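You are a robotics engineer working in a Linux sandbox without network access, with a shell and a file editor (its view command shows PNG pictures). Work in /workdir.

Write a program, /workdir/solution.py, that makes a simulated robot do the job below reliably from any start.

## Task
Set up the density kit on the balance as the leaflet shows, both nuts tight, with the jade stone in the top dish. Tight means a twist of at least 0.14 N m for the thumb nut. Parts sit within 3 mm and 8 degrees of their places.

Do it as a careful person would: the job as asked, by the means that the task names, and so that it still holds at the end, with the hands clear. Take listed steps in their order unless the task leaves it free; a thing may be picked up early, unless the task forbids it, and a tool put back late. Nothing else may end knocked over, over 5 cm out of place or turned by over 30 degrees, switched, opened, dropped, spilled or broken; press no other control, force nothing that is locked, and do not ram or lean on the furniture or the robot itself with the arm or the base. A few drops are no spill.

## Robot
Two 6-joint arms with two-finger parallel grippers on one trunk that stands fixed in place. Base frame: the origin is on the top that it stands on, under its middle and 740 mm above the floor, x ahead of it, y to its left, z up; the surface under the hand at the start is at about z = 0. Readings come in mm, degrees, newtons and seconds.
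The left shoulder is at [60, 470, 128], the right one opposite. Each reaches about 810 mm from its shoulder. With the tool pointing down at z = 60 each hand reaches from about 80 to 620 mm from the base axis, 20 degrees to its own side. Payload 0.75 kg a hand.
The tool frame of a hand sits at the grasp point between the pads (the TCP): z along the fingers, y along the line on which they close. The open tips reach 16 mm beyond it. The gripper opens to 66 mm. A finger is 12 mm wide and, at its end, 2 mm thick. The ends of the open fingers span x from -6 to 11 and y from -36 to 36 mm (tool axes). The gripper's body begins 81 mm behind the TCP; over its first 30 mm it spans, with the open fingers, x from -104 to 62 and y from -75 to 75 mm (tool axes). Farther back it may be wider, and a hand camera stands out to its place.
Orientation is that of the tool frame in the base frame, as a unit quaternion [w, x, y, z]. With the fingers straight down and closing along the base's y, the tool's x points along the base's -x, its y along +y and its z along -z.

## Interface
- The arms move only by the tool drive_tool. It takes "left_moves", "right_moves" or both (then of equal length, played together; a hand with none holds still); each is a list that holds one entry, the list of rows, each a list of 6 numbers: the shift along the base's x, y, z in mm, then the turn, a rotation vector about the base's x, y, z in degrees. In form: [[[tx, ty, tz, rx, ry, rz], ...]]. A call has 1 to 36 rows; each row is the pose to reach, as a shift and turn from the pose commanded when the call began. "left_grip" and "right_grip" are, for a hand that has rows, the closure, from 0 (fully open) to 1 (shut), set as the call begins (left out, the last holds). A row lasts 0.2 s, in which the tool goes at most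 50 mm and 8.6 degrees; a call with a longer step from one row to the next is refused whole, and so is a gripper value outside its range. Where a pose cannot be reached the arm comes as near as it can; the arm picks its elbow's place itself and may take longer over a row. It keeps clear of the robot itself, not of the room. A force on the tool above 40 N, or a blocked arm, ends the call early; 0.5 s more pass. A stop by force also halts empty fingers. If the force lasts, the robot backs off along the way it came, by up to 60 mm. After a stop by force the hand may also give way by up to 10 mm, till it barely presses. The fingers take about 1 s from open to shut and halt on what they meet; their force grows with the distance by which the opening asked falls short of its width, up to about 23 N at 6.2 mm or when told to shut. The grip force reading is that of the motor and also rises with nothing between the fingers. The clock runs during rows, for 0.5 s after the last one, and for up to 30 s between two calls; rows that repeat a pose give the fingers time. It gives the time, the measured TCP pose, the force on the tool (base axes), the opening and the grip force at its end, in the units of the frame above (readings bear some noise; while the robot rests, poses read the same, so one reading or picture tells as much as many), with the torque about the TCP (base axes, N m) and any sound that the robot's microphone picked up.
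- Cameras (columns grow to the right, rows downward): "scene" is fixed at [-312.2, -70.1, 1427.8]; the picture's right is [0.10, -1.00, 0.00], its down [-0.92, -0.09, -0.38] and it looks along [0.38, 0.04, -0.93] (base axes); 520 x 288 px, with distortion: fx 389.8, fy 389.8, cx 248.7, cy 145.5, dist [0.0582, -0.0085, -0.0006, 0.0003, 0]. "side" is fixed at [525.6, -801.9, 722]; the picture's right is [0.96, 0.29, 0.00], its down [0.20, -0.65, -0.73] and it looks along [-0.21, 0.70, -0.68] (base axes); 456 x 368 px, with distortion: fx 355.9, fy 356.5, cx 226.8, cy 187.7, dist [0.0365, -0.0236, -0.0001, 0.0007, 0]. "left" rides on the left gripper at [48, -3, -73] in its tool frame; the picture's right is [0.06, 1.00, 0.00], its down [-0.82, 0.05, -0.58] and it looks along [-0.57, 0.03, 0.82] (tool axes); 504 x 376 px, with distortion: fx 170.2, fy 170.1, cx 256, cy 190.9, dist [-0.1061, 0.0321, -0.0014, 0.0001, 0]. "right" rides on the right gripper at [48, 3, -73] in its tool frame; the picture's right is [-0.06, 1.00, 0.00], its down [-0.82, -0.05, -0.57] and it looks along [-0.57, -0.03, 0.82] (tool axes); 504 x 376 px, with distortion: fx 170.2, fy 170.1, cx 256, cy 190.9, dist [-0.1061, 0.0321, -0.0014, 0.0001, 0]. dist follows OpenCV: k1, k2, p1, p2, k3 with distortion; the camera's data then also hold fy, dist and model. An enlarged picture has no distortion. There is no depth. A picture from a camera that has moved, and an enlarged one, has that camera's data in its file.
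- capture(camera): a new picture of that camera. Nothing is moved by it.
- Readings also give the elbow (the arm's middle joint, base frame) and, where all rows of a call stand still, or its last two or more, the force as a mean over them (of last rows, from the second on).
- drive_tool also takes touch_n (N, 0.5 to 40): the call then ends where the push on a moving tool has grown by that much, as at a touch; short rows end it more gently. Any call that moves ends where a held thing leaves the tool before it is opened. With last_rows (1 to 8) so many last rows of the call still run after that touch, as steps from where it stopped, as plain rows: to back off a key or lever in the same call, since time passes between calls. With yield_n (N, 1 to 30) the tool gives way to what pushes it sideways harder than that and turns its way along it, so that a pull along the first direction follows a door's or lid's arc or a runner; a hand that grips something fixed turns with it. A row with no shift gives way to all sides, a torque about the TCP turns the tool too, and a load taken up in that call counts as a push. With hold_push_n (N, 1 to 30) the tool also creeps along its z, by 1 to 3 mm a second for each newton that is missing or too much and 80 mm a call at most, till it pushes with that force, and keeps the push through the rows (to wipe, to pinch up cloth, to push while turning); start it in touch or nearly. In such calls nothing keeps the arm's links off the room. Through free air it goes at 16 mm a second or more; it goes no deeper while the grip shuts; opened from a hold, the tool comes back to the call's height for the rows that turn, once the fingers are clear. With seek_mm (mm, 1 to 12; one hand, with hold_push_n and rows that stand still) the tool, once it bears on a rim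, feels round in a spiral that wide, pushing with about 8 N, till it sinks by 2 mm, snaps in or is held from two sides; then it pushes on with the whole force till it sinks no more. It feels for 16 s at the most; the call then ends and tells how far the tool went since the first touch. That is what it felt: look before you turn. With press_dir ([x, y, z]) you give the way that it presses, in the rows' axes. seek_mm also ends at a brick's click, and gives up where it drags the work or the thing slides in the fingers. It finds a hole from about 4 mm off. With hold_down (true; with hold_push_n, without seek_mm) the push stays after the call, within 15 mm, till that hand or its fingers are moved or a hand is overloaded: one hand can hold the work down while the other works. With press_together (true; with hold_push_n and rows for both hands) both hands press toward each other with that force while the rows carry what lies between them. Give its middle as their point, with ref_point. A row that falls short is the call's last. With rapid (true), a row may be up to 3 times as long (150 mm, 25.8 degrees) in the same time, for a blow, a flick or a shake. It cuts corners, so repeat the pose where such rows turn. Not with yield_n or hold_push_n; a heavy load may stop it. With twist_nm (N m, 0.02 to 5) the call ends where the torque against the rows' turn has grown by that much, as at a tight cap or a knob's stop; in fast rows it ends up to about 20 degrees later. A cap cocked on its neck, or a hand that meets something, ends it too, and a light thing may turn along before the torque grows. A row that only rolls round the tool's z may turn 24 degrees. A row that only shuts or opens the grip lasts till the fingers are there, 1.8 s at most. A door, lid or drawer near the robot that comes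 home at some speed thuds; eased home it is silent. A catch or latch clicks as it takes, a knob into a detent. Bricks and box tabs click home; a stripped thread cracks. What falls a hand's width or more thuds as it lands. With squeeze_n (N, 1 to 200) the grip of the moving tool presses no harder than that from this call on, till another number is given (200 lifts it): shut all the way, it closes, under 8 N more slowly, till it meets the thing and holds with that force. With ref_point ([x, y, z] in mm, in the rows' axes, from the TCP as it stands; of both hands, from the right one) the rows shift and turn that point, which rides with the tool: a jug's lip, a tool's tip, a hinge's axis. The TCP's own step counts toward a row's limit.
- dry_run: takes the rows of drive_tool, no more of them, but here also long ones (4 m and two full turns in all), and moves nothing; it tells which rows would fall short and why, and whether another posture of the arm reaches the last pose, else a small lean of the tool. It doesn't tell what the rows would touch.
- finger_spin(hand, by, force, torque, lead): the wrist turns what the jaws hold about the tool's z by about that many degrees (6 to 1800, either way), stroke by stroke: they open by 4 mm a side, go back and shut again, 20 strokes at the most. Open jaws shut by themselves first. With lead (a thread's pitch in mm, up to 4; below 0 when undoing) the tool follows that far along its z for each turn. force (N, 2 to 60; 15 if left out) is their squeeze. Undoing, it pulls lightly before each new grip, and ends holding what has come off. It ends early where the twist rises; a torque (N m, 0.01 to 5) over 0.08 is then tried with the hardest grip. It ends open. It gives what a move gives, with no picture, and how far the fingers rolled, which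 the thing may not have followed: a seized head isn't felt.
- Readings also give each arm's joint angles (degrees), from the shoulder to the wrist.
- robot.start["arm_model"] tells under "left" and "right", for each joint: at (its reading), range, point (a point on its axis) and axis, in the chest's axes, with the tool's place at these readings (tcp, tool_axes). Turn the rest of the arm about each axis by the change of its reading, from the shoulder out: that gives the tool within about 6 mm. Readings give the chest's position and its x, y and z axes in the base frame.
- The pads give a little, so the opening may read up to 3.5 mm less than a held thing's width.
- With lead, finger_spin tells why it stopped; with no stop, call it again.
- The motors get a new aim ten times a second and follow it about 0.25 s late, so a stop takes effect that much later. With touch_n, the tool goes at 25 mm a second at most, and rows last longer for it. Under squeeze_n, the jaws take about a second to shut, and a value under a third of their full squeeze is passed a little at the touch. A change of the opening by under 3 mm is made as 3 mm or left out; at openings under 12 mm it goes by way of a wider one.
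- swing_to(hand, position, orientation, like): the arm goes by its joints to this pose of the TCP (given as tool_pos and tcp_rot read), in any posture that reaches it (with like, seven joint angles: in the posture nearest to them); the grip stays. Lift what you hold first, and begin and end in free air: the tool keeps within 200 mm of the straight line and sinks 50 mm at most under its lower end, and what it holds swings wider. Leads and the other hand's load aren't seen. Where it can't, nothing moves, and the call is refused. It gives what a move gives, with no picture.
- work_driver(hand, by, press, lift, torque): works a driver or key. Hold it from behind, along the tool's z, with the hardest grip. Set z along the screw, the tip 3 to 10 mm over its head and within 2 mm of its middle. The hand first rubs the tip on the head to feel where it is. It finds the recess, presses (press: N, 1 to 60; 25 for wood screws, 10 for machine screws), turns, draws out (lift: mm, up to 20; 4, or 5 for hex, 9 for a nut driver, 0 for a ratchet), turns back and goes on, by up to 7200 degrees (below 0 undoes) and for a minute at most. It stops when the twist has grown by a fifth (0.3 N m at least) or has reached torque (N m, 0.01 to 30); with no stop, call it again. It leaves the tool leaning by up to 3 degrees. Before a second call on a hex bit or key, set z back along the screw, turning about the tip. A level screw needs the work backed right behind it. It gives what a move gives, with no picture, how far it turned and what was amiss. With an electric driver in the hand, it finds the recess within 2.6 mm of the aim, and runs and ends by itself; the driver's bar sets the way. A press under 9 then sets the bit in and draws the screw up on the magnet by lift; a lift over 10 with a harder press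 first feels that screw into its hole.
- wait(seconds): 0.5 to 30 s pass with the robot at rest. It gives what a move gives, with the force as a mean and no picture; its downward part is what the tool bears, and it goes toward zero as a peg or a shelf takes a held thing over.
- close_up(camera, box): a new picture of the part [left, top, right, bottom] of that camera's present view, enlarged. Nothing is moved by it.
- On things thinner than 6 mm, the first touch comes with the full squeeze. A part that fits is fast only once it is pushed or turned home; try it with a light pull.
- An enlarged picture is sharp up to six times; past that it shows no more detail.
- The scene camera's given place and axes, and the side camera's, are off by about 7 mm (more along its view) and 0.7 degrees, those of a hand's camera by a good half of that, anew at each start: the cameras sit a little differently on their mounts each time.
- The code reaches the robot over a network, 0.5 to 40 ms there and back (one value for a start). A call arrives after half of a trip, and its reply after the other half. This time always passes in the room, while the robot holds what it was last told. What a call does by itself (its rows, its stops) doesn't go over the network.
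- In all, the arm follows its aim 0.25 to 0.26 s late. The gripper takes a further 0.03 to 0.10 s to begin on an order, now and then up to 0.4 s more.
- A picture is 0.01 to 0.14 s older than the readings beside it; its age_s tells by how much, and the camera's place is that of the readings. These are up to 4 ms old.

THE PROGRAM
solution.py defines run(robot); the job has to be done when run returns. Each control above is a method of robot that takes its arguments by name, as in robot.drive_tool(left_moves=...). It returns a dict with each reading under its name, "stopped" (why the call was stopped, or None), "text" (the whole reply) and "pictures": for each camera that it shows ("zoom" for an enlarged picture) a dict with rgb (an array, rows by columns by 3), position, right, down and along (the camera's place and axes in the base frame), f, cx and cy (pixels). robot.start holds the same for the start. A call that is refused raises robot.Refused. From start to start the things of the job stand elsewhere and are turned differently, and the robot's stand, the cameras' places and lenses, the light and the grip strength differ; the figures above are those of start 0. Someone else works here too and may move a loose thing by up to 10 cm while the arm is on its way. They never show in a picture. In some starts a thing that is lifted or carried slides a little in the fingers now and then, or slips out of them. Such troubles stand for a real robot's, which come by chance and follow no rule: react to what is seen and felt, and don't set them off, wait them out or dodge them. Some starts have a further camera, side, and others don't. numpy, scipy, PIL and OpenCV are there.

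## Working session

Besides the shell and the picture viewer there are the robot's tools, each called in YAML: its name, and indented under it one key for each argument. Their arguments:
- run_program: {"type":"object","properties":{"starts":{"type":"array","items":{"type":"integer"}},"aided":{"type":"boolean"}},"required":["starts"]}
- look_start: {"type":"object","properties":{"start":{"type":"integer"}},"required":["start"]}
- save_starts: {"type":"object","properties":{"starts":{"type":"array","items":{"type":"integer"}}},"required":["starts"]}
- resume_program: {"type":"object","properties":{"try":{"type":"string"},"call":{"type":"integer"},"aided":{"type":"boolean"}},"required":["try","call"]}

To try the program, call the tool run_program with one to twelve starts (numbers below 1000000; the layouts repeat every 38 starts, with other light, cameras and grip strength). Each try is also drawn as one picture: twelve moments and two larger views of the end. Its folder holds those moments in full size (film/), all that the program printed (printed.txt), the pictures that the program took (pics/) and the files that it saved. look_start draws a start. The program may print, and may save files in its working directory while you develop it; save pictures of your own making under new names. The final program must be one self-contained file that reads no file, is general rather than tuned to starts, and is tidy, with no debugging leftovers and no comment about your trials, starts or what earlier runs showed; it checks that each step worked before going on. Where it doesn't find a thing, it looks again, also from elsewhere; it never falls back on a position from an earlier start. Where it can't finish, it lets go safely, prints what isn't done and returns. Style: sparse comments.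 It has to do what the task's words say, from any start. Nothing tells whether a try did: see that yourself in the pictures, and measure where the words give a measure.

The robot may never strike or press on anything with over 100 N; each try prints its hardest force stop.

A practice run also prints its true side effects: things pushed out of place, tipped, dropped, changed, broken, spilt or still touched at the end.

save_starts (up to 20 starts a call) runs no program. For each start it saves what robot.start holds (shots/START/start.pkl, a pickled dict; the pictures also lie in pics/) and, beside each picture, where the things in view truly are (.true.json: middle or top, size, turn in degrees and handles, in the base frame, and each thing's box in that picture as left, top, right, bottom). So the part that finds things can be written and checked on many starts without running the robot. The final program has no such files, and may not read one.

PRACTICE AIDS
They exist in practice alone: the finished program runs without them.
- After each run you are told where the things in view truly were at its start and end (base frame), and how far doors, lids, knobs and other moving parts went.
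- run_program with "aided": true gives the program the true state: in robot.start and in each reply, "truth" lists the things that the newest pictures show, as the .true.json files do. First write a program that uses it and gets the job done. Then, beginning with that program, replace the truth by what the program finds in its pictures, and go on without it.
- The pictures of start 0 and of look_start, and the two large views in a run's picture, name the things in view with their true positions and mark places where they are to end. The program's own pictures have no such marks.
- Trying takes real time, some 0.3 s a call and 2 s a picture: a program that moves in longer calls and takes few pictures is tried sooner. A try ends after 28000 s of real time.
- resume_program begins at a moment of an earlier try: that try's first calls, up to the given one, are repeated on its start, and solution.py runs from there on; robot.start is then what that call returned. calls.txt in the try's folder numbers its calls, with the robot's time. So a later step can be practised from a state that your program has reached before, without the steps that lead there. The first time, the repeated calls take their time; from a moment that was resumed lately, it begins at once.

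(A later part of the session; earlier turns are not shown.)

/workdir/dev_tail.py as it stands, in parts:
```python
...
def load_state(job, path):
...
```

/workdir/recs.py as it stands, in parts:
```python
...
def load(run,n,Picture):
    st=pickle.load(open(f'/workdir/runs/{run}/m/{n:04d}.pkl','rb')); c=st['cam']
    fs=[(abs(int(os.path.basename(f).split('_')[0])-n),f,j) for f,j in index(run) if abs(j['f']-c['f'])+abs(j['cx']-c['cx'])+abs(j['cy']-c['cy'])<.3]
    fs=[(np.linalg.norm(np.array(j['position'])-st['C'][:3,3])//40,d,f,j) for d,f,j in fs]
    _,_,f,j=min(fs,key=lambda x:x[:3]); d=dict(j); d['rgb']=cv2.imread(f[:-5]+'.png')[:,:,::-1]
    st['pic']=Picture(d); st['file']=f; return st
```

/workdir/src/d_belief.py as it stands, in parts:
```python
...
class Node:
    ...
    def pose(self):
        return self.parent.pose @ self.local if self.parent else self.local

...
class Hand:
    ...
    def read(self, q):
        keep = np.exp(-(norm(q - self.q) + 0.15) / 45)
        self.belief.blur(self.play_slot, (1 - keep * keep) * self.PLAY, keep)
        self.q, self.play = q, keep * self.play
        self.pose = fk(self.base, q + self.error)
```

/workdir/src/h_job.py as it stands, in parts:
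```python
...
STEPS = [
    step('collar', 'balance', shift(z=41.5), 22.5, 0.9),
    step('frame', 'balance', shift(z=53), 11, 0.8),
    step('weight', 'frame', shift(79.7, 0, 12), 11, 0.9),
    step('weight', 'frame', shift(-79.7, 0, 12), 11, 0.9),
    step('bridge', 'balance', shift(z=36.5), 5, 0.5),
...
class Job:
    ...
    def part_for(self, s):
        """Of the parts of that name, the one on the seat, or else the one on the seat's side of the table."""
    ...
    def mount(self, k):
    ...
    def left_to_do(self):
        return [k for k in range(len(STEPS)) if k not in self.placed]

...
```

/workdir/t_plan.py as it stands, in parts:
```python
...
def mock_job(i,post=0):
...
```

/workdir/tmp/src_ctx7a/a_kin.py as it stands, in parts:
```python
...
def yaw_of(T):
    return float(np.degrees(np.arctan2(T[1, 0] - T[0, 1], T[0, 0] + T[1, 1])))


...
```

```bash
cd /workdir && cat src/b_vision.py
```

```text
# ---------------------------------------------------------------- solid models
class Shape:
    """Edges to match in pictures, and convex solids that hide things and take up room."""

    def __init__(self, clear=False):
        self.rows, self.cones, self.solids, self.blocks, self.corners, self.count_edges = [], [], [], [], [], 0
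        self.clear, self._edges, self._skin = clear, None, None

    def count(self, length):
        return max(3, int(round(length / 0.8)))

    def _add(self, P, D, A, B, ds, w):
        n = len(P)
        cols = [np.broadcast_to(np.asarray(c, float), (n, 3)) for c in (P, D, A, B)]
        self.rows.append(np.hstack(cols + [np.full((n, 3), (ds, w, self.count_edges))]))
        self.count_edges += 1

    def line(self, a, b, n1, n2=None, w=1.0):
        a, b = np.asarray(a, float), np.asarray(b, float)
        n = self.count(norm(b - a))
        P = a + np.outer((np.arange(n) + 0.5) / n, b - a)
        self._add(P, unit(b - a), n1, n1 if n2 is None else n2, norm(b - a) / n, w)

    def loop(self, corners, normal=UP, w=1.0):
        for a, b in zip(corners, np.roll(corners, -1, axis=0)):
            self.line(a, b, normal, w=w)

    def circle(self, T, r, z, n1=(0, 1), n2=None, w=1.0, arc=(0, 360)):
        """A circle round T's z; the faces' normals are given as (outward, upward)."""
        span = np.radians(arc[1] - arc[0])
        n = max(self.count(span * r), int(span * 6))
        a = np.radians(arc[0]) + span * (np.arange(n) + 0.5) / n
        R = T[:3, :3]
        out = np.c_[np.cos(a), np.sin(a)] @ R[:, :2].T
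        A, B = (m[0] * out + m[1] * R[:, 2] for m in (n1, n1 if n2 is None else n2))
        self._add(T[:3, 3] + r * out + z * R[:, 2], np.cross(R[:, 2], out), A, B, span * r / n, w)

    def lathe(self, profile, T=np.eye(4), w=1.0, skip=(), smooth=()):
        """A turned body; the profile of (radius, height) runs up the outside and in over the top.

        Its smooth corners show only as part of the silhouette."""
        p = np.asarray(profile, float)
        d = unit(np.diff(p, axis=0))
        N = np.c_[d[:, 1], -d[:, 0]]
        bore, floor = p[p[:, 1] == p[:, 1].max()][-1, 0], p[-1, 1]
        for i, (r, z) in enumerate(p):
            if r > 0 and i not in skip:
                self.circle(T, r, z, N[max(i - 1, 0)], N[min(i, len(N) - 1)], -w if i in smooth else w)
        for (r0, z0), (r1, z1) in zip(p[:-1], p[1:]):
            if z1 - z0 > 0.05:
                if z1 - z0 > 1.6:
                    self.cones.append((T, r0, z0, r1, z1, w, self.count(z1 - z0)))
                for low, high, hole in ((z0, min(z1, floor), 0), (max(z0, floor), z1, bore)):
                    if high > low:
                        self.rod(min(r0, r1), low, high, T, hole)

    def rod(self, r, z0, z1, T=np.eye(4), bore=0.0):
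        self.solids.append(('rod', inv(T), r, z0, z1, bore))
        a = np.linspace(0, 2 * np.pi, 4 + min(int(1.3 * r), 28), endpoint=False)
        sides = [apply(T, [(x, y, z0), (x, y, z1)]) for x, y in r * np.c_[np.cos(a), np.sin(a)]]
        self.blocks.append(np.vstack(sides))
        for k, ends in enumerate(sides):
            self._trace(*ends, 12 if k % 3 == 0 else 1e4)

    def _trace(self, a, b, gap):
        self.corners.append(np.linspace(a, b, 2 + int(norm(b - a) / gap)))

    def hull(self, points, w=1.0, solid=True, keep=None):
        """A convex body. keep(a, b) picks the edges that show."""
        P = np.asarray(points, float)
        H = ConvexHull(P)
        if solid:
            self.solids.append(('hull', np.unique(H.equations.round(6), axis=0)))
            self.blocks.append(P)
        found = []
        for i, near in enumerate(H.neighbors):
            for j in near[near > i]:
                if H.equations[i, :3] @ H.equations[j, :3] < 0.999:
                    found.append((*sorted(set(H.simplices[i]) & set(H.simplices[j])), i, j))
        for a, b, i, j in sorted(found):
            if solid:
                self._trace(P[a], P[b], max(5.0, norm(P[a] - P[b]) / 30))
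            if w and (keep is None or keep(P[a], P[b])):
                self.line(P[a], P[b], H.equations[i, :3], H.equations[j, :3], w)

    def box(self, xs, ys, zs, **more):
        self.hull([(x, y, z) for x in xs for y in ys for z in zs], **more)

    def edges(self, eye):
        """Rows of point, tangent, two face normals, spacing, weight and edge number, as seen from eye."""
        if self._edges is None:
            self._edges = np.vstack(self.rows) if self.rows else np.zeros((0, 15))
        out = [self._edges]
        for k, (T, r0, z0, r1, z1, w, n) in enumerate(self.cones):
            e = apply(inv(T), eye)
            reach = r0 + (r1 - r0) * (e[2] - z0) / (z1 - z0)
            half = np.arccos(np.clip(reach / max(np.hypot(e[0], e[1]), 1e-6), -1, 1))
            for s in (0, 1):
                a = np.arctan2(e[1], e[0]) + (2 * s - 1) * half
                A, B = apply(T, [[r * np.cos(a), r * np.sin(a), z] for r, z in ((r0, z0), (r1, z1))])
                P = A + np.outer((np.arange(n) + 0.5) / n, B - A)
                v = unit(eye - P)
                tail = (norm(B - A) / n, w * (0.2 < half < 2.9), self.count_edges + 2 * k + s)
                out.append(np.hstack([P, np.tile(unit(B - A), (n, 1)), v, -v, np.tile(tail, (n, 1))]))
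        return np.vstack(out)

    def hides(self, P, eye, inset=0.12):
        """Whether the sight lines from the points to the eye pass through a solid."""
        hit = np.zeros(len(P), bool)
        V = eye - P
        low, high = self.skin()[1:]
        to = (low + high) / 2 - P
        t = np.clip((to * V).sum(1) / (V * V).sum(1), 0, 1)
        if self.clear or not (np.linalg.norm(to - t[:, None] * V, axis=1) < norm(high - low) / 2).any():
            return hit
        with np.errstate(divide='ignore', invalid='ignore'):
            for s in self.solids:
                if s[0] == 'hull':
                    rate = V @ s[1][:, :3].T
                    t = -(P @ s[1][:, :3].T + s[1][:, 3] + inset) / np.where(rate == 0, 1e-12, rate)
                    lo = np.where(rate < 0, t, 0).max(1)
                    hi = np.where(rate >= 0, t, 1).min(1)
                else:
                    p, v = apply(s[1], P), V @ s[1][:3, :3].T + 1e-9
                    a, b = (v[:, :2] ** 2).sum(1), (p[:, :2] * v[:, :2]).sum(1)
                    root = np.sqrt(b * b - a * ((p[:, :2] ** 2).sum(1) - (s[2] - inset) ** 2))
                    t0, t1 = (s[3] + inset - p[:, 2]) / v[:, 2], (s[4] - inset - p[:, 2]) / v[:, 2]
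                    lo = np.maximum((-b - root) / a, np.minimum(t0, t1))
                    hi = np.minimum((-b + root) / a, np.maximum(t0, t1))
                    if s[5]:
                        wide = [np.hypot(*(p + t[:, None] * v)[:, :2].T) for t in (np.maximum(lo, 0), np.minimum(hi, 1))]
                        hi = np.where(np.maximum(*wide) < s[5] + abs(inset), lo, hi)
                hit |= np.maximum(lo, 0) < np.minimum(hi, 1)
        return hit

    def skin(self):
        """Points along the solids' edges, and the corners of the box round them."""
        if self._skin is None:
            P = np.unique(np.vstack(self.corners).round(2), axis=0)
            self._skin = P, P.min(0), P.max(0)
        return self._skin

    def distance(self, P, limit):
        """About how near the points come to the solids, up to the limit."""
        low, high = self.skin()[1:]
        P = P[((P > low - limit) & (P < high + limit)).all(1)]
        if not len(P):
            return limit
        d = np.full(len(P), float(limit))
        for s in self.solids:
            if s[0] == 'hull':
                d = np.minimum(d, (P @ s[1][:, :3].T + s[1][:, 3]).max(1))
            else:
                p = apply(s[1], P)
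                r = np.hypot(p[:, 0], p[:, 1])
                side = np.maximum(r - s[2], s[5] - r) if s[5] else r - s[2]
                end = np.maximum(s[3] - p[:, 2], p[:, 2] - s[4])
                d = np.minimum(d, np.where((side > 0) & (end > 0), np.hypot(side, end), np.maximum(side, end)))
        return float(d.min())


def gap(a, A, b, B, limit):
    """The room between the shapes a and b at the poses A and B, up to the limit."""
    (Pa, a0, a1), (Pb, b0, b1) = a.skin(), b.skin()
    if norm(apply(A, (a0 + a1) / 2) - apply(B, (b0 + b1) / 2)) > (norm(a1 - a0) + norm(b1 - b0)) / 2 + limit:
        return limit
    T = inv(B) @ A
    return min(b.distance(apply(T, Pa), limit), a.distance(apply(inv(T), Pb), limit))


# ---------------------------------------------------------------- pictures
class Picture:
    def __init__(self, data):
        self.rgb = np.ascontiguousarray(data['rgb'])
        self.h, self.w = self.rgb.shape[:2]
        self.f = np.array([data['f'], data.get('fy', data['f'])])
        self.c = np.array([data['cx'], data['cy']])
        self.dist = np.array(data.get('dist', np.zeros(5)), float)
        U, _, Vt = np.linalg.svd(np.c_[data['right'], data['down'], data['along']])
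        self.given = pose(data['position'], U @ Vt)
        # The square root evens out the grain between light and dark parts.
        self.img = cv2.GaussianBlur(np.sqrt(self.rgb.astype(np.float32) + 12) * 22, (0, 0), 0.6)
        self.grain = max(0.25, float(np.median(np.abs(np.diff(self.img[::3], axis=1)))))
        self.claimed, self._slopes = np.zeros((self.h, self.w), np.float32), {}

    def claim(self, o):
        """Marks the outline's edges as explained, so that other things do not latch onto them."""
        ends = np.round(16 * np.stack([o.u - 3 * o.t, o.u + 3 * o.t], 1)).astype(np.int32)
        cv2.polylines(self.claimed, list(ends), False, 1.0, 2, shift=4)

    def cover(self, parts):
        """The pixels that the shapes, at their poses in the camera's frame, fill."""
        mask = np.zeros((self.h, self.w), np.uint8)
        for shape, T in parts:
            for P in (apply(T, block) for block in shape.blocks):
                if P[:, 2].min() > 5:
                    cv2.fillConvexPoly(mask, cv2.convexHull(np.round(self.project(P)).astype(np.int32)), 1)
        return mask

    def project(self, P):
        """Pixels of points given in the camera's frame."""
        z = np.maximum(P[..., 2], 1e-3)
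        x, y = np.clip(P[..., 0] / z, -9, 9), np.clip(P[..., 1] / z, -9, 9)
        if self.dist.any():
            k1, k2, p1, p2, k3 = self.dist
            r2 = np.minimum(x * x + y * y, 5.0 if k2 >= 0 else 1.5)
            g = 1 + r2 * (k1 + r2 * (k2 + r2 * k3))
            x, y = x * g + 2 * p1 * x * y + p2 * (r2 + 2 * x * x), y * g + p1 * (r2 + 2 * y * y) + 2 * p2 * x * y
        return np.stack([x, y], -1) * self.f + self.c

    def inside(self, u, margin=3):
        return ((u > margin) & (u < np.array([self.w, self.h]) - 1 - margin)).all(-1)

    def pick(self, img, u):
        flat = np.asarray(u, np.float32).reshape(u.shape[0], -1, 2)
        return cv2.remap(img, flat, None, cv2.INTER_LINEAR, borderMode=cv2.BORDER_REPLICATE)

    def tensor(self):
        """The picture's gradient at each pixel, as the two parts of its doubled direction, weighed by its strength."""
        sums = np.zeros((3, self.h, self.w), np.float32)
        for k in range(3):
            g = cv2.GaussianBlur(self.img[..., k], (0, 0), 0.9)
            gx, gy = (cv2.Sobel(g, cv2.CV_32F, i, 1 - i, ksize=3, scale=1 / 8) for i in (1, 0))
            for total, a, b in zip(sums, (gx, gx, gy), (gx, gy, gy)):
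                total += cv2.GaussianBlur(a * b / 3, (0, 0), 0.8)
        xx, xy, yy = sums
        total = xx + yy + (0.7 * self.grain) ** 2
        weight = np.sqrt(50 + 50 * total / (total + 9)) / total
        return (xx - yy) * weight, 2 * xy * weight

    def slopes(self, blur):
        """How surely (in hundredths) an edge runs through each pixel, for normals in 12 directions."""
        if blur not in self._slopes:
            self._slopes = dict(list(self._slopes.items())[-1:])
            (c, s), maps = self.tensor(), np.empty((12, self.h, self.w), np.int8)
            for k, a in enumerate(np.radians(np.arange(12) * 30)):
                m = np.maximum(cv2.addWeighted(c, np.cos(a), s, np.sin(a), 0), 0) ** 2
                if blur:
                    m = cv2.GaussianBlur(cv2.dilate(m, np.ones((2 * blur + 1,) * 2, np.uint8)), (0, 0), 0.6 * blur)
                maps[k] = cv2.addWeighted(m, 1, cv2.blur(m, (25 + 8 * blur,) * 2), -0.5, 0, dtype=cv2.CV_8S)
            self._slopes[blur] = maps
        return self._slopes[blur]


def stitch(tiles):
    """One picture from enlarged parts of the same view."""
    f, (h, w) = tiles[0]['f'], tiles[0]['rgb'].shape[:2]
    spans = np.vstack([(np.array([(0, 0), (w, h)]) - (t['cx'], t['cy'])) * f / t['f'] for t in tiles])
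    low, size = spans.min(0), tuple(int(n) for n in np.ptp(spans, axis=0))
    ramp = np.outer(*[np.minimum(np.arange(n) + 1, n - np.arange(n)) for n in (h, w)]).astype(np.float32)[..., None]
    total = np.zeros((*size[::-1], 4), np.float32)
    for t in tiles:
        k = f / t['f']
        M = np.c_[k * np.eye(2), -low - k * np.array([t['cx'], t['cy']])]
        total += cv2.warpAffine(np.dstack([t['rgb'] * ramp, ramp]), M, size)
    rgb = np.dstack([(total[..., k] / (total[..., 3] + 1e-6)).astype(np.uint8) for k in range(3)])
    return dict(tiles[0], rgb=rgb, cx=-low[0], cy=-low[1])


def outline(pic, shape, T, others=(), spacing=4.0):
    """Visible edge points of a shape whose pose in the camera's frame is T; others are (shape, pose)."""
    eye = inv(T)[:3, 3]
    E = shape.edges(eye)
    v = unit(eye - E[:, :3])
    f1, f2 = (v * E[:, 6:9]).sum(1), (v * E[:, 9:12]).sum(1)
    P = apply(T, E[:, :3])
    u = pic.project(P)
    t = (pic.project(apply(T, E[:, :3] + 0.05 * E[:, 3:6])) - u) / 0.05
    speed = np.linalg.norm(t, axis=1)
    weight = np.where(np.minimum(f1, f2) < 0, np.abs(E[:, 13]), 0.7 * E[:, 13])
    ok = (np.maximum(f1, f2) > 0.03) & (P[:, 2] > 15) & pic.inside(u) & (weight > 0)
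    run = np.cumsum(speed * E[:, 12] * ok) / spacing
    i = np.flatnonzero(ok & (np.diff(np.floor(run), prepend=-1) > 0))
    i = i[~shape.hides(E[i, :3], eye)]
    for other, S in others:
        if len(i):
            i = i[~other.hides(apply(inv(S), P[i]), inv(S)[:3, 3], -0.6)]
    t = unit(t[i])
    return SimpleNamespace(index=i, X=E[i, :3], u=u[i], t=t, n=np.c_[-t[:, 1], t[:, 0]], w=weight[i],
                           edge=E[i, 14].astype(int), scale=pic.f[0] / P[i, 2])


def edges_near(pic, o, reach, most=5):
    """For each outline point: offsets and strengths of the picture's edges along its normal."""
    d = np.arange(-reach - 1.5, reach + 1.51, 0.5)
    along = np.array([-2.0, -1.0, 0.0, 1.0, 2.0])
    u = (o.u[:, None, None] + d[:, None, None] * o.n[:, None, None] + along[:, None] * o.t[:, None, None])
    strip = pic.pick(pic.img, u).reshape(len(o.u), len(d), len(along), 3).mean(2)
    g = np.sqrt(((strip[:, 3:] + strip[:, 2:-1] - strip[:, 1:-2] - strip[:, :-3]) ** 2).mean(2)) / 2
    left, mid, right = g[:, :-2], g[:, 1:-1], g[:, 2:]
    peak = np.where((mid > left) & (mid >= right), mid, 0)
    at = d[2:-3] + 0.25 + 0.25 * (right - left) / np.maximum(2 * mid - left - right, 1e-6)
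    top = np.argsort(-peak, axis=1)[:, :most]
    at, peak = np.take_along_axis(at, top, 1), np.take_along_axis(peak, top, 1)
    sure = peak ** 3 / (peak ** 3 + (1.3 * pic.grain) ** 3)
    sure = sure * (0.45 + 0.55 * peak / (peak + 6))
    at = np.where(peak > 0, at, 0)
    u = o.u[:, None] + at[..., None] * o.n[:, None]
    return at, sure * pic.inside(u, 1) * (1 - 0.7 * pic.pick(pic.claimed, u))


def twist(x):
    return pose(x[:3], turn(x[3:])[:3, :3])


def untwist(T):
    return np.r_[T[:3, 3], rotvec(T)]


def pixel_rates(pic, T, o):
    """Shift of the outline along its normals for a small twist of the shape in its own frame."""
    P = apply(T, o.X)
    G = np.stack([((pic.project(P + 0.01 * T[:3, k]) - o.u) * o.n).sum(1) for k in range(3)], 1) / 0.01
    return np.hstack([G, np.radians(np.cross(o.X, G))])


def solve_edges(J, at, sure, w, info, mean, spreads):
    """Annealed robust fit of the parameters x, so that J x meets the edges; info and mean are the prior."""
    x = np.zeros(J.shape[1])
    for s in spreads:
        p = sure * np.exp(-0.5 * ((at - (J @ x)[:, None]) / s) ** 2)
        total = p.sum(1)
        target = (p * at).sum(1) / np.maximum(total, 1e-9)
        weight = w * total / (total + 0.25) / (s * s + 0.3)
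        H = J.T @ (J * weight[:, None])
        x = np.linalg.solve(H + info, J.T @ (weight * target) + info @ mean)
    return x, H, total, target


def group_outline(pic, group, T, others, spacing=4.0):
    """The outline of several (shape, pose) that move as one, in the group's frame."""
    placed = [(s, T @ L) for s, L in group]
    parts = []
    for k, (s, L) in enumerate(group):
        o = outline(pic, s, T @ L, placed[:k] + placed[k + 1:] + list(others), spacing)
        o.X, o.edge, o.part = apply(L, o.X), o.edge + 1000 * k, np.full(len(o.w), k)
        parts.append(vars(o))
    return SimpleNamespace(**{key: np.concatenate([p[key] for p in parts]) for key in parts[0]})


def candidates(pic, o, T, cov, keep=5, limit=12000):
    """Twists within the prior at which the outline lies best on edges."""
    if len(o.w) > 220:
        i = np.linspace(0, len(o.w) - 1, 220).astype(int)
        o = SimpleNamespace(**{k: v[i] for k, v in vars(o).items()})
    J, L = pixel_rates(pic, T, o), np.linalg.cholesky(cov + 1e-9 * np.eye(6))
    value, V = np.linalg.eigh(L.T @ J.T @ J @ L / len(J))
    px = np.sqrt(np.maximum(value, 1e-12))
    for blur in (0, 1, 2, 3, 5, 8):
        step = 1.0 + 0.9 * blur
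        half = np.round(2.8 * px / step).astype(int)
        if np.prod(2.0 * half + 1) < 2.5 * limit:
            break
    if not half.any():
        return [np.zeros(6)], blur
    half = np.minimum(half, 30)
    Z = np.stack(np.meshgrid(*[np.arange(-h, h + 1) * step / s for h, s in zip(half, px)]), -1).reshape(-1, 6)
    Z = Z[(Z ** 2).sum(1) < 11]
    x = Z @ (L @ V).T
    maps = pic.slopes(blur)
    way = np.round(np.degrees(np.arctan2(o.n[:, 1], o.n[:, 0])) / 15).astype(int) % 12
    score = np.empty(len(x))
    for a in range(0, len(x), 500):
        R = T[:3, :3] @ Rotation.from_rotvec(x[a:a + 500, 3:], degrees=True).as_matrix()
        P = o.X @ R.transpose(0, 2, 1) + apply(T, x[a:a + 500, :3])[:, None]
        u = np.round(pic.project(P.astype(np.float32))).astype(int)
        got = maps[way, np.clip(u[..., 1], 0, pic.h - 1), np.clip(u[..., 0], 0, pic.w - 1)]
        score[a:a + 500] = np.where(pic.inside(u, 1), got, 5) @ o.w / o.w.sum() / 100
    score -= 0.003 * (Z ** 2).sum(1)
    out = []
    for _ in range(keep):
        b = int(score.argmax())
        if out and score[b] < 0.55 * top:
            break
        top = score[b] if not out else top
        out.append(x[b])
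        score[np.linalg.norm((Z - Z[b]) * px, axis=1) < 2.2 * step] = -9
    return out, blur


def refine(views, group, T0, info, x0, spread):
    """Fit the group's pose to the edges in views, each a (picture, camera's pose, hiding shapes)."""
    T = T0 @ twist(x0)
    for spreads in ([spread, spread, 0.7 * spread], [0.6 * spread + 0.3, 1.1, 0.9], [0.9, 0.7, 0.6, 0.6]):
        rows = []
        for pic, C, others in views:
            o = group_outline(pic, group, inv(C) @ T, [(s, inv(C) @ S) for s, S in others])
            if len(o.w) > 2:
                crowd = np.bincount(o.edge)[o.edge]
                rows.append((pixel_rates(pic, inv(C) @ T, o), *edges_near(pic, o, np.ceil(2.2 * spreads[0] + 1)),
                             o.w, 1 / (1 + crowd / 12)))
        if sum(len(r[0]) for r in rows) < 6:
            return None
        J, at, sure, w, share = (np.concatenate(c) for c in zip(*rows))
        x, H, total, target = solve_edges(J, at, sure, w * share, info, untwist(inv(T) @ T0), spreads)
        T = T @ twist(x)
    met = (sure * np.exp(-0.5 * ((at - (J @ x)[:, None]) / 0.75) ** 2)).max(1)
    off = untwist(inv(T0) @ T)
    return SimpleNamespace(T=T, H=H, score=float(met @ (w * share) / (w @ share)), count=len(w),
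                           odd=float(off @ info @ off))


def fit(views, group, T0, cov, keep=4):
    """Search the first view for the group near the pose T0, then refine in all."""
    pic, C, others = views[0]
    o = group_outline(pic, group, inv(C) @ T0, [(s, inv(C) @ S) for s, S in others])
    if len(o.w) < 8:
        return None
    starts, blur = candidates(pic, o, inv(C) @ T0, cov, keep)
    info = np.linalg.inv(cov + 1e-6 * np.eye(6))
    fits = [f for f in (refine(views, group, T0, info, x, 1.5 + 0.9 * blur) for x in starts) if f]
    return max(fits, key=lambda f: f.score - 0.004 * f.odd, default=None)


def scan(pic, C, shape, rest, yaws, area, free, keep):
    """Poses, within an area of the table, at which the shape's outline lies best on edges among the free pixels."""
    P = apply(rest, shape.skin()[0])
    radius, B = np.hypot(P[:, 0], P[:, 1]).max(), inv(C)
    scale = pic.f[0] / norm(np.r_[np.mean(area, 0), 0] - C[:3, 3])
    blur = int(np.clip(radius * scale / 20, 1, 5))
    step = (1.2 + 1.5 * blur) / scale
    maps = np.pad(pic.slopes(blur), ((0, 0), (1, 1), (0, 0)))
    maps[:, 1:-1] *= free > 0
    yaws = np.arange(*yaws, np.degrees(1.4 * step / radius)) if yaws[1] > yaws[0] else [0]
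    cell = min(0.3 * C[2, 3], 100 * step)
    cuts = [np.array_split(np.arange(a, b, step), int(np.ceil((b - a) / cell))) for a, b in zip(*area)]
    found = []
    for xs, ys in ((xs, ys) for xs in cuts[0] for ys in cuts[1]):
        spots = np.stack(np.meshgrid(xs, ys, [0]), -1).reshape(-1, 3)
        spots = spots[pic.inside(pic.project(apply(B, spots)), -radius * scale / 2)]
        if not len(spots):
            continue
        middle = spots[np.linalg.norm(spots - spots.mean(0), axis=1).argmin()]
        D = (B[:3, :3] @ (spots - middle).T).astype(np.float32)
        for yaw in yaws:
            T = B @ pose(middle) @ rz(yaw) @ rest
            o = outline(pic, shape, T, spacing=max(4, radius * scale / 7))
            if len(o.w) < 10:
                continue
            x, y, z = apply(T, o.X).T.astype(np.float32)[:, :, None] + D[:, None]
            way = np.round(np.degrees(np.arctan2(o.n[:, 1:], o.n[:, :1])) / 15) % 12
            z = float(pic.f[0]) / np.maximum(z, 1)
            rows = np.clip(y * z + float(pic.c[1] + 1), 0, pic.h + 1) + (way * (pic.h + 2)).astype(np.float32)
            got = cv2.remap(maps.reshape(-1, pic.w), x * z + float(pic.c[0]), rows, cv2.INTER_NEAREST)
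            score = (o.w / (o.w.sum() + 5) / 100).astype(np.float32) @ got
            for _ in range(keep if len(yaws) == 1 else 2):
                b = score.argmax()
                found.append((score[b], spots[b], yaw))
                score[np.hypot(spots[:, 0] - spots[b, 0], spots[:, 1] - spots[b, 1]) < 4 * step] = -9
    out = []
    for score, p, yaw in sorted(found, key=lambda f: -f[0]):
        if len(out) < keep and all(norm(p - q) + radius * np.radians(abs(wrap(yaw - a))) > 4 * step for q, a in out):
            out.append((p, yaw))
    return [pose(p) @ rz(yaw) @ rest for p, yaw in out], step, np.degrees(step / radius)


def adjoint(T):
    """Turns a twist in the frame T into the same motion in the outer frame."""
    R, (x, y, z) = T[:3, :3], np.radians(T[:3, 3])
    return np.block([[R, np.array([[0, -z, y], [z, 0, -x], [-y, x, 0]]) @ R], [np.zeros((3, 3)), R]])


def spread(*s):
    return np.diag(np.square(np.asarray(s, float)))
```

```bash
cd /workdir && cat dev_tail.py main_a.py off.py t_why.py lg.sh; cat t_plan.py; sed -n 1,153p src/a_kin.py | grep -n "^def \|^[A-Z_]* = \|^class "
```

```text
# ================================================================ DEV ONLY
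import pickle, time, traceback, os, sys
np.set_printoptions(precision=2, suppress=True, linewidth=200)
class Recorder:
    def __init__(s, robot, n0=0):
        s.robot, s.start, s.n, s.log, s.clock = robot, robot.start, n0, [], 0
        s.Refused = getattr(robot, 'Refused', Exception)
    def __getattr__(s, name):
        def call(**k):
            r = getattr(s.robot, name)(**k); s.n += 1; s.clock = r.get('clock', s.clock)
            s.log.append((s.n, name, k, {a: b for a, b in r.items() if a not in ('pictures',)}))
            if r.get('stopped'): say('STOPPED', r['stopped'])
            if 'sound' in r.get('text', '') or 'heard' in r.get('text', ''): say('SOUND', [l for l in r['text'].split('\n') if 'sound' in l or 'heard' in l])
            return r
        return call
REC = None; OUT = None; T0 = time.time()
def say(*a):
    if OUT: print('%4d %5.0f' % (REC.n, time.time() - T0), *a, file=OUT, flush=True)
JOBKEYS = ('ready', 'inspected')
def save_state(job, path, extra=None):
    nodes = job.belief.nodes; ix = lambda n: None if n is None else nodes.index(n)
    st = dict(P=job.belief.P, n=REC.n, extra=extra, placed={k: ix(t) for k, t in job.placed.items()}, nodes=[], arms=[], job={k: getattr(job, k) for k in JOBKEYS}, last=job.arms.index(job.last))
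    for n in nodes:
        st['nodes'].append({k: (ix(v) if k == 'parent' else v) for k, v in vars(n).items() if k in ('parent', 'local', 'located', 'turned', 'firm', 'q', 'offset', 'play') })
    for a in job.arms: st['arms'].append(dict(x=a.lag.x, P=a.lag.P, held=ix(a.held), plain={k: getattr(a, k) for k in ('aim', 'width', 'known', 'held_width', 'unseen', 'reply') if k != 'reply'}))
    pickle.dump(st, open(path, 'wb'))
def load_state(job, path):
    st = pickle.load(open(path, 'rb')); nodes = job.belief.nodes; job.belief.P = st['P']
    for n, d in zip(nodes, st['nodes']):
        for k, v in d.items(): k != 'tight' and setattr(n, k, (None if v is None else nodes[v]) if k == 'parent' else v)
    for a, d in zip(job.arms, st['arms']):
        a.lag.x, a.lag.P, a.held = d['x'], d['P'], None if d['held'] is None else nodes[d['held']]; vars(a).update(d['plain'])
        a.hand.nudge(np.zeros(len(st['P'])))
    job.placed = {k: nodes[i] for k, i in st['placed'].items()}; vars(job).update(st['job']); job.last = job.arms[st['last']]
    return st
def truth_pose(t):
    c = np.array(t['centre'], float); n = t['name']
    if n == 'density balance': return shift(c[0], c[1]) @ rz(t['yaw']) @ shift(y=20)
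    if n == 'leaflet': return shift(c[0], c[1]) @ rz(t['yaw']) @ shift(y=-96)
    if n == 'thermometer post': return None
    return shift(c[0], c[1], t['foot_top_z'][0]) @ rz(t['yaw'])
NAMES = {'density balance': 'balance', 'dust collar': 'collar', 'weighing frame': 'frame', 'counterweight': 'weight', 'beaker bridge': 'bridge', 'small beaker': 'beaker', 'thermometer post': 'post', 'thermometer': 'thermometer', 'cross bar': 'bar', 'basket hanger': 'hanger', 'weighing dish': 'dish', 'jade stone': 'jade', 'thumb nut': 'nut', 'parts holder': 'holder', 'leaflet': 'leaflet'}
def post_poses(t):
    c = np.array(t['centre'], float); up = t['foot_top_z'][1] > 20
    rests = [rx(90)] if up else [rx(90) @ rz(90), rx(90) @ rz(-90)]
    return [pose([c[0], c[1], 17.3 if up else 4.9]) @ rz(t['yaw'] + a) @ R @ shift(0, -13.3, -39) for R in rests for a in (0, 90, 180, 270)]
def set_truth(job, truth, post=0):
    for t in truth:
        name = NAMES[t['name']]; th = next((x for x in job.things if x.name == name and not x.located), None)
        if th is None: continue
        T = post_poses(t)[post] if name == 'post' else truth_pose(t)
        A = adjoint(inv(T) @ pose(T[:3, 3]))
        th.put(None, T, A @ (spread(2, 2, 0, 0, 0, 2 if th.kind.period else .1) + FLAT * (30 if name == 'post' else 1)) @ A.T); th.located = True
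SHOW = {'n': None}
def flush_show():
    if SHOW['n'] is not None: cv2.imwrite('v/%04d.jpg' % SHOW['n'], SHOW['im'], [1, 88]); SHOW['n'] = None
def hook(job):
    os.makedirs('v', exist_ok=True); os.makedirs('m', exist_ok=True)
    measure = job.eyes.measure
    def m(node, group, pic, owner, screens, wider=0):
        T_before, doubt = node.pose, job.belief.doubt(node, owner.camera)
        f = measure(node, group, pic, owner, screens, wider); name = getattr(node, 'name', 'fingers'); shape = group[0][0]
        if sys._getframe(2).f_code.co_name == 'catch_up' or sys._getframe(1).f_code.co_name == 'catch_up':
            SHOW['cu'] = SHOW.get('cu', [])[-1:] + [f]
            a = SHOW['cu'][0]
            if np.ndim(wider) and f and f.count > 25 and f.score > max(GOOD_FIT, a.score + .04 if a and a.odd < 25 else 0): say('    CATCH UP %s %.2f -> %.2f n%d' % (name, a.score if a else 0, f.score, f.count), untwist(inv(T_before) @ f.T))
            return f
        if SHOW['n'] != REC.n:
            flush_show(); SHOW.update(n=REC.n, im=cv2.resize(cv2.cvtColor(pic.rgb, cv2.COLOR_RGB2BGR), None, fx=1.5, fy=1.5), k=0, recs=[])
            cv2.putText(SHOW['im'], '%d %s' % (REC.n, owner.side), (4, 16), 0, .55, (0, 0, 255), 1, cv2.LINE_AA)
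        if f and f.count >= 14:
            C = inv(owner.camera.pose); o = outline(pic, shape, C @ f.T, [(s, C @ S) for s, S in screens], 6)
            col = [(0, 0, 255), (0, 255, 0), (255, 255, 0), (255, 0, 255), (0, 255, 255)][SHOW['k'] % 5]; SHOW['k'] += 1
            for u in o.u: cv2.circle(SHOW['im'], tuple(int(round(a)) for a in ((u + .5) * 1.5 - .5) * 8), 6, col, -1, cv2.LINE_AA, 3)
            cv2.putText(SHOW['im'], '%s %.2f n%d odd%.0f' % (name, f.score, f.count, f.odd), (4, 16 + 16 * SHOW['k']), 0, .45, col, 1, cv2.LINE_AA)
            say('    fit %s%s %.2f n%d odd %.1f' % (name, '', f.score, f.count, f.odd), untwist(inv(T_before) @ f.T))
            SHOW['recs'].append(dict(name=name, T=C @ f.T, T0=C @ T_before, doubt=doubt, score=f.score, count=f.count, odd=f.odd, held=getattr(owner, 'held', None) is node))
            st = dict(recs=SHOW['recs'], side=owner.side, cam=dict(f=pic.f[0], fy=pic.f[1], cx=pic.c[0], cy=pic.c[1], dist=pic.dist), C=owner.camera.pose,
                      things=[(t.name, C @ t.pose) for t in job.things if t.found], hands=[(a.side, C @ a.hand.pose, a.width) for a in job.arms])
            pickle.dump(st, open('m/%04d.pkl' % REC.n, 'wb'))
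        return f
    job.eyes.measure = m
    def wrap_(name, before=None, after=None):
        fn = getattr(job, name, None)
        if fn is None: return
        def w(*a, **k):
            if before: say(name, before(*a, **k))
            r = fn(*a, **k)
            if after and after(r, *a, **k): say(name + '>', after(r, *a, **k))
            return r
        setattr(job, name, w)
    def rel(arm, base, seat, s):
        miss, h = job.stance(arm.held, base, seat, s); T = inv(seat) @ arm.held.on(base); sd = np.sqrt(np.diag(job.belief.doubt(arm.held, base)))
        return 'miss %s h %.1f yaw %.1f tilt %.1f sd %s F %s%s' % (miss[:2], h, miss[5], angle(T[:3, 2], UP), sd[:3].round(1), arm.reply[arm.side + '_force'], ' UNSEEN' * bool(arm.unseen))
    tilt = lambda T: 'tilt %.0f' % angle(T[:3, 2], -UP)
    wrap_('pick', lambda arm, thing, G, width, lift: '%s %s %s q %s' % (arm.side, thing.name, tilt(thing.pose @ G), ik(arm.base, thing.pose @ G).round(0)))
    wrap_('close_on', lambda arm, thing, G, width: untwist(inv(G) @ inv(thing.pose) @ arm.hand.pose), lambda r, arm, thing, G, width: 'width %.1f' % arm.width)
    wrap_('sink', None, lambda r, arm, *a: '%.1f' % r)
    wrap_('insert', lambda arm, base, seat, s, *a: '%s %s q %s' % (arm.side, s.name, ik(arm.base, base.pose @ seat @ inv(arm.held.local)).round(0)))
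    wrap_('see_seat', None, lambda r, arm, base, seat, s, *a, **k: '%s%s' % (rel(arm, base, seat, s), '' if r else ' NOKIT'))
    wrap_('lose', lambda t: t.name); wrap_('stow', lambda arm: arm.held.name); wrap_('look_down', lambda arm, p: '%s %s' % (arm.side, np.round(p))); wrap_('find_again', lambda arm, t: t.name); wrap_('regrip', lambda *a: '')
    wrap_('confirm', None, lambda r, arm, t, s, *a: '%s %s' % (t.name, untwist(inv(job.seat_of(s)[1]) @ t.on(job.seat_of(s)[0])).round(1)))
    adopt, search, attempt, advance = job.eyes.adopt, job.eyes.search, job.attempt, job.advance
    def adopt_(t, f, owner): adopt(t, f, owner); say('  FOUND', t.name, owner.side, '%.2f' % f.worth, t.pose[:3, 3].round(0), 'yaw %.0f' % yaw_of(t.pose))
    def search_(owner, area): search(owner, area); say('searched', owner.side, 'missing', [t.name for t in job.things if not t.found])
    def attempt_(action):
        def act():
            try: action()
            except Exception as e:
                tb = traceback.extract_tb(sys.exc_info()[2]); say('TROUBLE', repr(e)[:170], '<'.join(f.name for f in tb[::-1] if f.name not in ('w', 'act', 'moving', 'advance_')))
                if not isinstance(e, Trouble): say(traceback.format_exc())
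                raise
        return attempt(act)
    def advance_():
        todo = job.left_to_do(); tag = '%d_%d' % (todo[0] if todo else 14, REC.n)
        if job.ready: checkpoint(job, tag); say('=== STEP', (todo[0], STEPS[todo[0]].name) if todo else 'inspect', 'clock', REC.clock)
        if job.ready and todo and todo[0] >= STOP_AT: job.inspected = True; return
        advance()
    job.eyes.adopt, job.eyes.search, job.attempt, job.advance = adopt_, search_, attempt_, advance_
    wrap_('put_down', lambda arm, X: X[:3, 3]); wrap_('hand_over', lambda arm, X, *a: X[:3, 3])
    def after_settle(r, arm, goal, point, *a, **k):
        return '%s %s' % (r, np.r_[apply(arm.hand.pose, point) - apply(goal, point), diff(arm.hand.pose, goal)[3:]])
    wrap_('settle', None, after_settle)
    wrap_('learn_arm', None, lambda r, arm: 'offsets %s sd %s' % (arm.hand.offset, np.sqrt(np.diag(job.belief.P)[arm.hand.slot])))
    wrap_('swivel', None, lambda r, arm, X, H, a, b, **k: '%.0f..%.0f went %.0f twist %.2f w %.1f F %s grip %s' % (a, b, r, arm.twist, arm.width, arm.reply[arm.side + '_force'], arm.reply[arm.side + '_finger_force']))
    wrap_('see_kit', None, lambda r, arm, *a: 'frame %s' % untwist(inv(STEPS[1].seat) @ job.the('frame').on(job.the('balance')) @ rz(180 * (abs(yaw_of(job.the('frame').local)) > 90))) if 1 in job.placed and not arm.held else '')
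    job.wrap_, job.rel = wrap_, rel
def begin(robot):
    """Sets up the recorder and the job, from a checkpoint where RESUME names one."""
    global REC, OUT
    OUT = open('log.txt', 'w'); REC = Recorder(robot)
    if RESUME:
        REC.start = pickle.load(open(os.path.dirname(RESUME) + '/start.pkl', 'rb'))
    pickle.dump(REC.start, open('start.pkl', 'wb'))
    job = Job(REC); st = None
    if RESUME:
        st = load_state(job, RESUME); REC.n = st['n']
    hook(job)
    return job, st
def finish():
    flush_show(); pickle.dump(REC.log, open('calls.pkl', 'wb')); say('END clock', REC.clock, 'cpu %.0f' % time.process_time())
def checkpoint(job, tag, extra=None):
    save_state(job, 'ck_%s.pkl' % tag, extra); say('CHECKPOINT', tag, 'call', REC.n)
STOP_AT = 99

def run(robot):
    global STOP_AT
    job, st = begin(robot)
    if ARGS: STOP_AT = int(ARGS[0]) or 99
    try:
        job.work()
    except Exception:
        say(traceback.format_exc()); print(traceback.format_exc()[-300:])
    print('left', job.left_to_do(), 'clock', REC.clock)
    finish()
import os; os.environ.setdefault('OMP_NUM_THREADS','1'); os.environ.setdefault('OPENBLAS_NUM_THREADS','1')
import build as _b
exec(compile(_b.core()+open('/workdir/dev_tail.py').read(),'core','exec'))
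from mont import mont
from truth import truth
exec(open('t_plan.py').read().split("if __name__")[0])
i,k0=int(sys.argv[1]),int(sys.argv[2]); job=mock_job(i)
for arm in job.arms: job.park(arm)
for k,s in enumerate(STEPS[:k0]):
    th=job.part_for(s); th.put(*job.seat_of(s),np.eye(6)); th.located=True; job.placed[k]=th
print([(t.name,t.pose[:2,3].round(0).tolist(),round(yaw_of(t.pose))) for t in job.things if t.parent is None])
way=job.plan.way
def way_(arm,T):
    try: return way(arm,T)
    except Trouble:
        g=ik(arm.base,T); print('start',arm.q,fk(arm.base,arm.q)[:3,3],'goal',g,T[:3,3],strain(arm,g),'held',arm.held and arm.held.name)
        raise
job.plan.way=way_
for name in('holds','stopover','meeting'):
    def w(*a,f=getattr(job.plan,name),name=name):
        r=f(*a)
        if name=='holds': print(name,sorted((round(c,1),k[0].side[0],k[1]) for k,(c,_) in r.items())[:8].__repr__().replace('np.float64',''))
        if name=='stopover': print(name,r[0])
        return r
    setattr(job.plan,name,w)
try: job.mount(k0)
except Trouble as e: print(e)
print(job.txt)
#!/bin/bash
# lg.sh run from to
grep -v "    fit" /workdir/runs/$1/log.txt | grep -E "^ *[0-9]+ +[0-9]+ " | awk -v a=$2 -v b=$3 '$1>=a && $1<=b' | grep -v CHECKPOINT | cut -c1-${4:-140}
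exec(open('off.py').read())
import glob
class Mock:
    """Perfect kinematic robot, no pictures."""
    Refused=KeyError
    def __init__(s,i): s.start=pickle.load(open(f'shots/{i}/start.pkl','rb'))
def all_truth(i):
    f=sorted(glob.glob(f'runs/*_start{i}/survey.pkl')); T=pickle.load(open(f[-1],'rb'))['truth'] if f else []
    for t in truth(i):
        if not any(u['name']==t['name'] and norm(np.subtract(u['centre'],t['centre']))<15 for u in T): T.append(t)
    return T
def mock_job(i,post=0):
    job=Job(Mock(i)); set_truth(job,all_truth(i),post); job.rows=0; job.txt=''
    F=dict(pickle.load(open(f'tmp/found{i}.pkl','rb')))
    d=(job.the('balance').pose-F['balance'])[:3,3]
    for n in ('leaflet','post'):
        t=job.the(n)
        if n in F and (n=='post' or not t.found): t.put(None,pose(d)@F[n],np.eye(6)); t.located=True
    for arm in job.arms:
        def follow(path,pace=1,arm=arm,**k): arm.hand.read(path[-1]); job.rows+=len(path)
        def grip(w,arm=arm,**k): arm.width=w
        def meets(T,arm=arm): return norm((T[:3,3]-arm.base)[:2])<235 and T[2,3]<125 and min(gap(s,S,ROOM[3],np.eye(4),99) for s,S in arm.gripper(T,10)[:1])<24
        arm.follow,arm.grip,arm.relax,arm.meets_itself=follow,grip,lambda:None,meets
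    job.see=lambda *a,**k:True; job.see_held=job.see; job.see_seat=job.see; job.settle=job.see; job.confirm=job.see
    def close_on(arm,thing,G,width): arm.width=arm.held_width=width; thing.hang_on(arm.hand); arm.held=thing
    job.close_on=close_on
    def insert(arm,base,seat,s,*a):
        T=base.pose@seat@inv(arm.held.local)
        job.go(arm,raised(T,s.gate+22)); job.slide(arm,T); q=arm.q
        job.txt+='>%s%.0f(%.1f)'%(arm.side[0],angle(T[:3,2],-UP)*np.sign(-T[2,0]+1e-3),strain(arm,q))
    job.insert=insert
    def screw(arm,base,seat,G):
        job.txt+='span%d'%job.plan.arc(arm,arm.held,base.pose@seat,G,36); arm.held.put(base,seat@shift(z=-THREAD),np.eye(6)); arm.held=None; arm.width=36; job.slide(arm,raised(arm.hand.pose,30))
    job.screw=screw; job.see_kit=lambda *a:(None,{}); job.eyes.match=lambda *a:True
    pd,ho=job.put_down,job.hand_over
    def put_down(arm,X): job.txt+='>PUT'; pd(arm,X)
    def hand_over(arm,*a): job.txt+='>HO'+arm.side[0]; ho(arm,*a)
    job.put_down,job.hand_over=put_down,hand_over
    return job
if __name__=='__main__':
  for i in map(int,sys.argv[1:]):
    job=mock_job(i); t0=time.time()
    for arm in job.arms: job.park(arm)
    for k,s in enumerate(STEPS):
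        job.txt+=' '+s.name[:3]; t=time.time(); th=job.part_for(s)
        try:
            if not th.found: raise Trouble('nopose')
            job.mount(k)
        except Trouble as e:
            job.txt+='!!!'+str(e)+' %s'%th.pose[:2,3].round(0)
            for a in job.arms: a.held=None; a.hand.read(ik(a.base,shift(300,480*a.sign-20,300)@ry(175)))
            th.put(*job.seat_of(s),np.eye(6)); th.located=True; job.placed[k]=th
        if time.time()-t>15: job.txt+='[%.0fs]'%(time.time()-t)
    print(i,'%.0fs'%(time.time()-t0),job.txt,flush=True)
10:UP = np.array([0.0, 0.0, 1.0])
13:def unit(v):
18:def norm(v):
22:def wrap(a, period=360.0):
26:def pose(p=(0, 0, 0), R=None):
34:def shift(x=0.0, y=0.0, z=0.0):
38:def raised(T, height):
42:def turn(v):
46:def _axis_turn(a, i, j):
54:def rx(a):
58:def ry(a):
62:def rz(a):
66:def inv(T):
70:def apply(T, P):
74:def rotvec(T):
78:def diff(A, B):
83:def moved(T, d):
87:def yaw_of(T):
91:def angle(a, b):
95:def from_quat(p, q):
99:def to_quat(T):
106:Q_LOW = np.array([-175, -104, 2, -175, -105, -175.0])
107:Q_HIGH = np.array([175, 70, 178, 175, 126, 175.0])
110:def chain(base, q):
120:def fk(base, q):
124:def jacobian(base, q):
132:def ik(base, T, near=None):
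```

```bash
cd /workdir && cp -r src tmp/src_ctx8a && ./lg.sh 015_start12 0 140 170 | tail -32; python3 - <<'E'
import pickle
L=pickle.load(open('runs/015_start12/calls.pkl','rb'))
import numpy as np
for n,name,k,r in L:
    if name=='dry_run' and n<140: print(n,name,r['text'][:400])
E
```

```text
  52   175 settle> True [ 0.05 -1.23 -1.48 -0.58 -0.34  0.21]
  60   189 settle> False [ 1.07  2.68 12.12  0.47 -0.04 -0.18]
  60   189 close_on [-7.   -2.56 -9.94  0.4  -0.3  -0.03]
  61   190 TROUBLE Trouble('the grip on the collar reads 0.0 mm') close_on<pick<fetch<mount<advance
  63   194 === STEP (0, 'collar') clock 96.6
  63   195 pick right collar tilt 30 q [ 76.  27.  99.  38.  44. -85.]
  68   201 settle> True [ 0.18 -0.74  2.93  0.27 -0.24  0.04]
  76   213 settle> False [ 0.54  1.9   8.13  0.24 -0.01 -0.36]
  76   213 close_on [-4.88 -1.66 -6.56  0.33 -0.17  0.22]
  77   215 TROUBLE Trouble('the grip on the collar reads 0.0 mm') close_on<pick<fetch<mount<advance
  79   220 === STEP (0, 'collar') clock 116.0
  79   221 pick right collar tilt 30 q [ 76.  27.  99.  38.  44. -85.]
  89   238 settle> True [ 2.12  0.67  5.95 -0.02  0.03 -0.51]
  97   253 settle> False [ 1.99  1.9   7.47 -0.21 -0.26 -0.5 ]
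  97   253 close_on [-3.76 -2.72 -6.47  0.28  0.33  0.41]
  98   255 TROUBLE Trouble('the grip on the collar reads 0.0 mm') close_on<pick<fetch<mount<advance
 100   258 === STEP (0, 'collar') clock 144.1
 100   259 pick right collar tilt 30 q [ 76.  27.  99.  38.  44. -85.]
 103   262     CATCH UP collar 0.23 -> 0.68 n171 [18.23 -3.   -0.57 -0.42  0.05 -0.03]
 107   268 settle> True [ 3.36  1.96  2.28 -0.9  -0.33  0.14]
 115   288 settle> False [ 0.37 36.09 44.43  4.68  0.19  0.46]
 115   288 close_on [-43.36 -25.25 -25.91   2.52  -3.44  -1.98]
 116   290 TROUBLE Trouble('the grip on the collar reads 0.0 mm') close_on<pick<fetch<mount<advance
 118   294 === STEP (0, 'collar') clock 172.4
 118   295 pick right collar tilt 30 q [ 76.  32.  89.  36.  55. -94.]
 121   300 TROUBLE Trouble('the collar has been moved') pick<fetch<mount<advance
 123   303 === STEP (0, 'collar') clock 179.4
 123   304 pick right collar tilt 30 q [ 76.  32.  89.  36.  55. -94.]
 133   328 settle> False [ 1.37 30.83 33.68  3.22  0.02 -0.19]
 133   328 TROUBLE Trouble('the collar has been moved') pick<fetch<mount<advance
 135   332 === STEP (0, 'collar') clock 200.6
 135   333 pick right collar tilt 30 q [ 76.  32.  89.  36.  55. -94.]
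```

```bash
cd /workdir && ls runs/015_start5/ck_6* runs/015_start16/ck_6*; cat > t_ck.py <<'E'
exec(open('t_plan.py').read().split("if __name__")[0])
def ck_job(path):
    class M:
        Refused=KeyError
        start=pickle.load(open(os.path.dirname(path)+'/start.pkl','rb'))
    i=int(path.split('start')[1].split('/')[0])%38
    job=mock_job(i if i<20 else 0); load_state(job,path); return job
if __name__=='__main__':
    job=ck_job(sys.argv[1]); k0=job.left_to_do()[0]
    print([(t.name,t.pose[:2,3].round(0).tolist(),round(yaw_of(t.pose))) for t in job.things if t.parent is None])
    for name in('holds','stopover','meeting'):
        def w(*a,f=getattr(job.plan,name),name=name):
            r=f(*a)
            if name=='holds': print(name,sorted((round(c,1),k[0].side[0],k[1]) for k,(c,_) in r.items())[:8].__repr__().replace('np.float64',''))
            if name=='stopover': print(name,r[0])
            return r
        setattr(job.plan,name,w)
    print(job.part_for(STEPS[k0]).pose)
    try: job.mount(k0)
    except Trouble as e: print(e)
    print(job.txt)
E
python3 t_ck.py $(ls runs/015_start5/ck_6* | head -1); python3 t_ck.py $(ls runs/015_start16/ck_6* | head -1)
```

```text
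runs/015_start16/ck_6_299.pkl
runs/015_start16/ck_6_301.pkl
runs/015_start16/ck_6_303.pkl
runs/015_start16/ck_6_305.pkl
runs/015_start16/ck_6_307.pkl
runs/015_start5/ck_6_285.pkl
runs/015_start5/ck_6_287.pkl
runs/015_start5/ck_6_289.pkl
runs/015_start5/ck_6_291.pkl
runs/015_start5/ck_6_293.pkl
[('balance', [284.0, -39.0], 18), ('holder', [397.0, -284.0], -81), ('leaflet', [533.0, -11.0], -90), ('post', [613.0, 200.0], -89), ('bar', [370.0, 375.0], 54), ('nut', [218.0, -289.0], 0), ('nut', [125.0, -216.0], 0), ('dish', [318.0, -265.0], 0), ('jade', [164.0, 95.0], 0)]
[[  0.02   0.    -1.   612.95]
 [ -1.     0.    -0.02 199.9 ]
 [  0.     1.     0.     3.68]
 [  0.     0.     0.     1.  ]]
holds [((0.0), 'r', 3), ((0.0), 'r', 4), ((0.1), 'r', 5), ((0.2), 'r', 6), ((0.3), 'r', 7), ((0.3), 'r', 9), ((0.3), 'r', 10), ((0.3), 'r', 11)]
holds []
stopover 1000.0
no grip brings the post to its place

[('balance', [186.0, -178.0], 179), ('holder', [389.0, -314.0], -84), ('leaflet', [457.0, -48.0], -88), ('post', [523.0, -262.0], -95), ('bar', [181.0, 337.0], 15), ('nut', [240.0, -453.0], 0), ('nut', [0.0, 0.0], 0), ('dish', [350.0, -440.0], 0), ('jade', [147.0, 120.0], 0)]
[[  -0.09    0.35    0.93  522.78]
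 [  -1.     -0.03   -0.08 -261.98]
 [  -0.     -0.93    0.36    3.7 ]
 [   0.      0.      0.      1.  ]]
holds [((0.0), 'l', 7), ((0.0), 'r', 10), ((0.0), 'r', 11), ((0.0), 'r', 12), ((0.1), 'r', 13), ((0.2), 'l', 6), ((0.4), 'r', 9), ((0.6), 'l', 8)]
holds []
stopover 1000.0
no grip brings the post to its place
```

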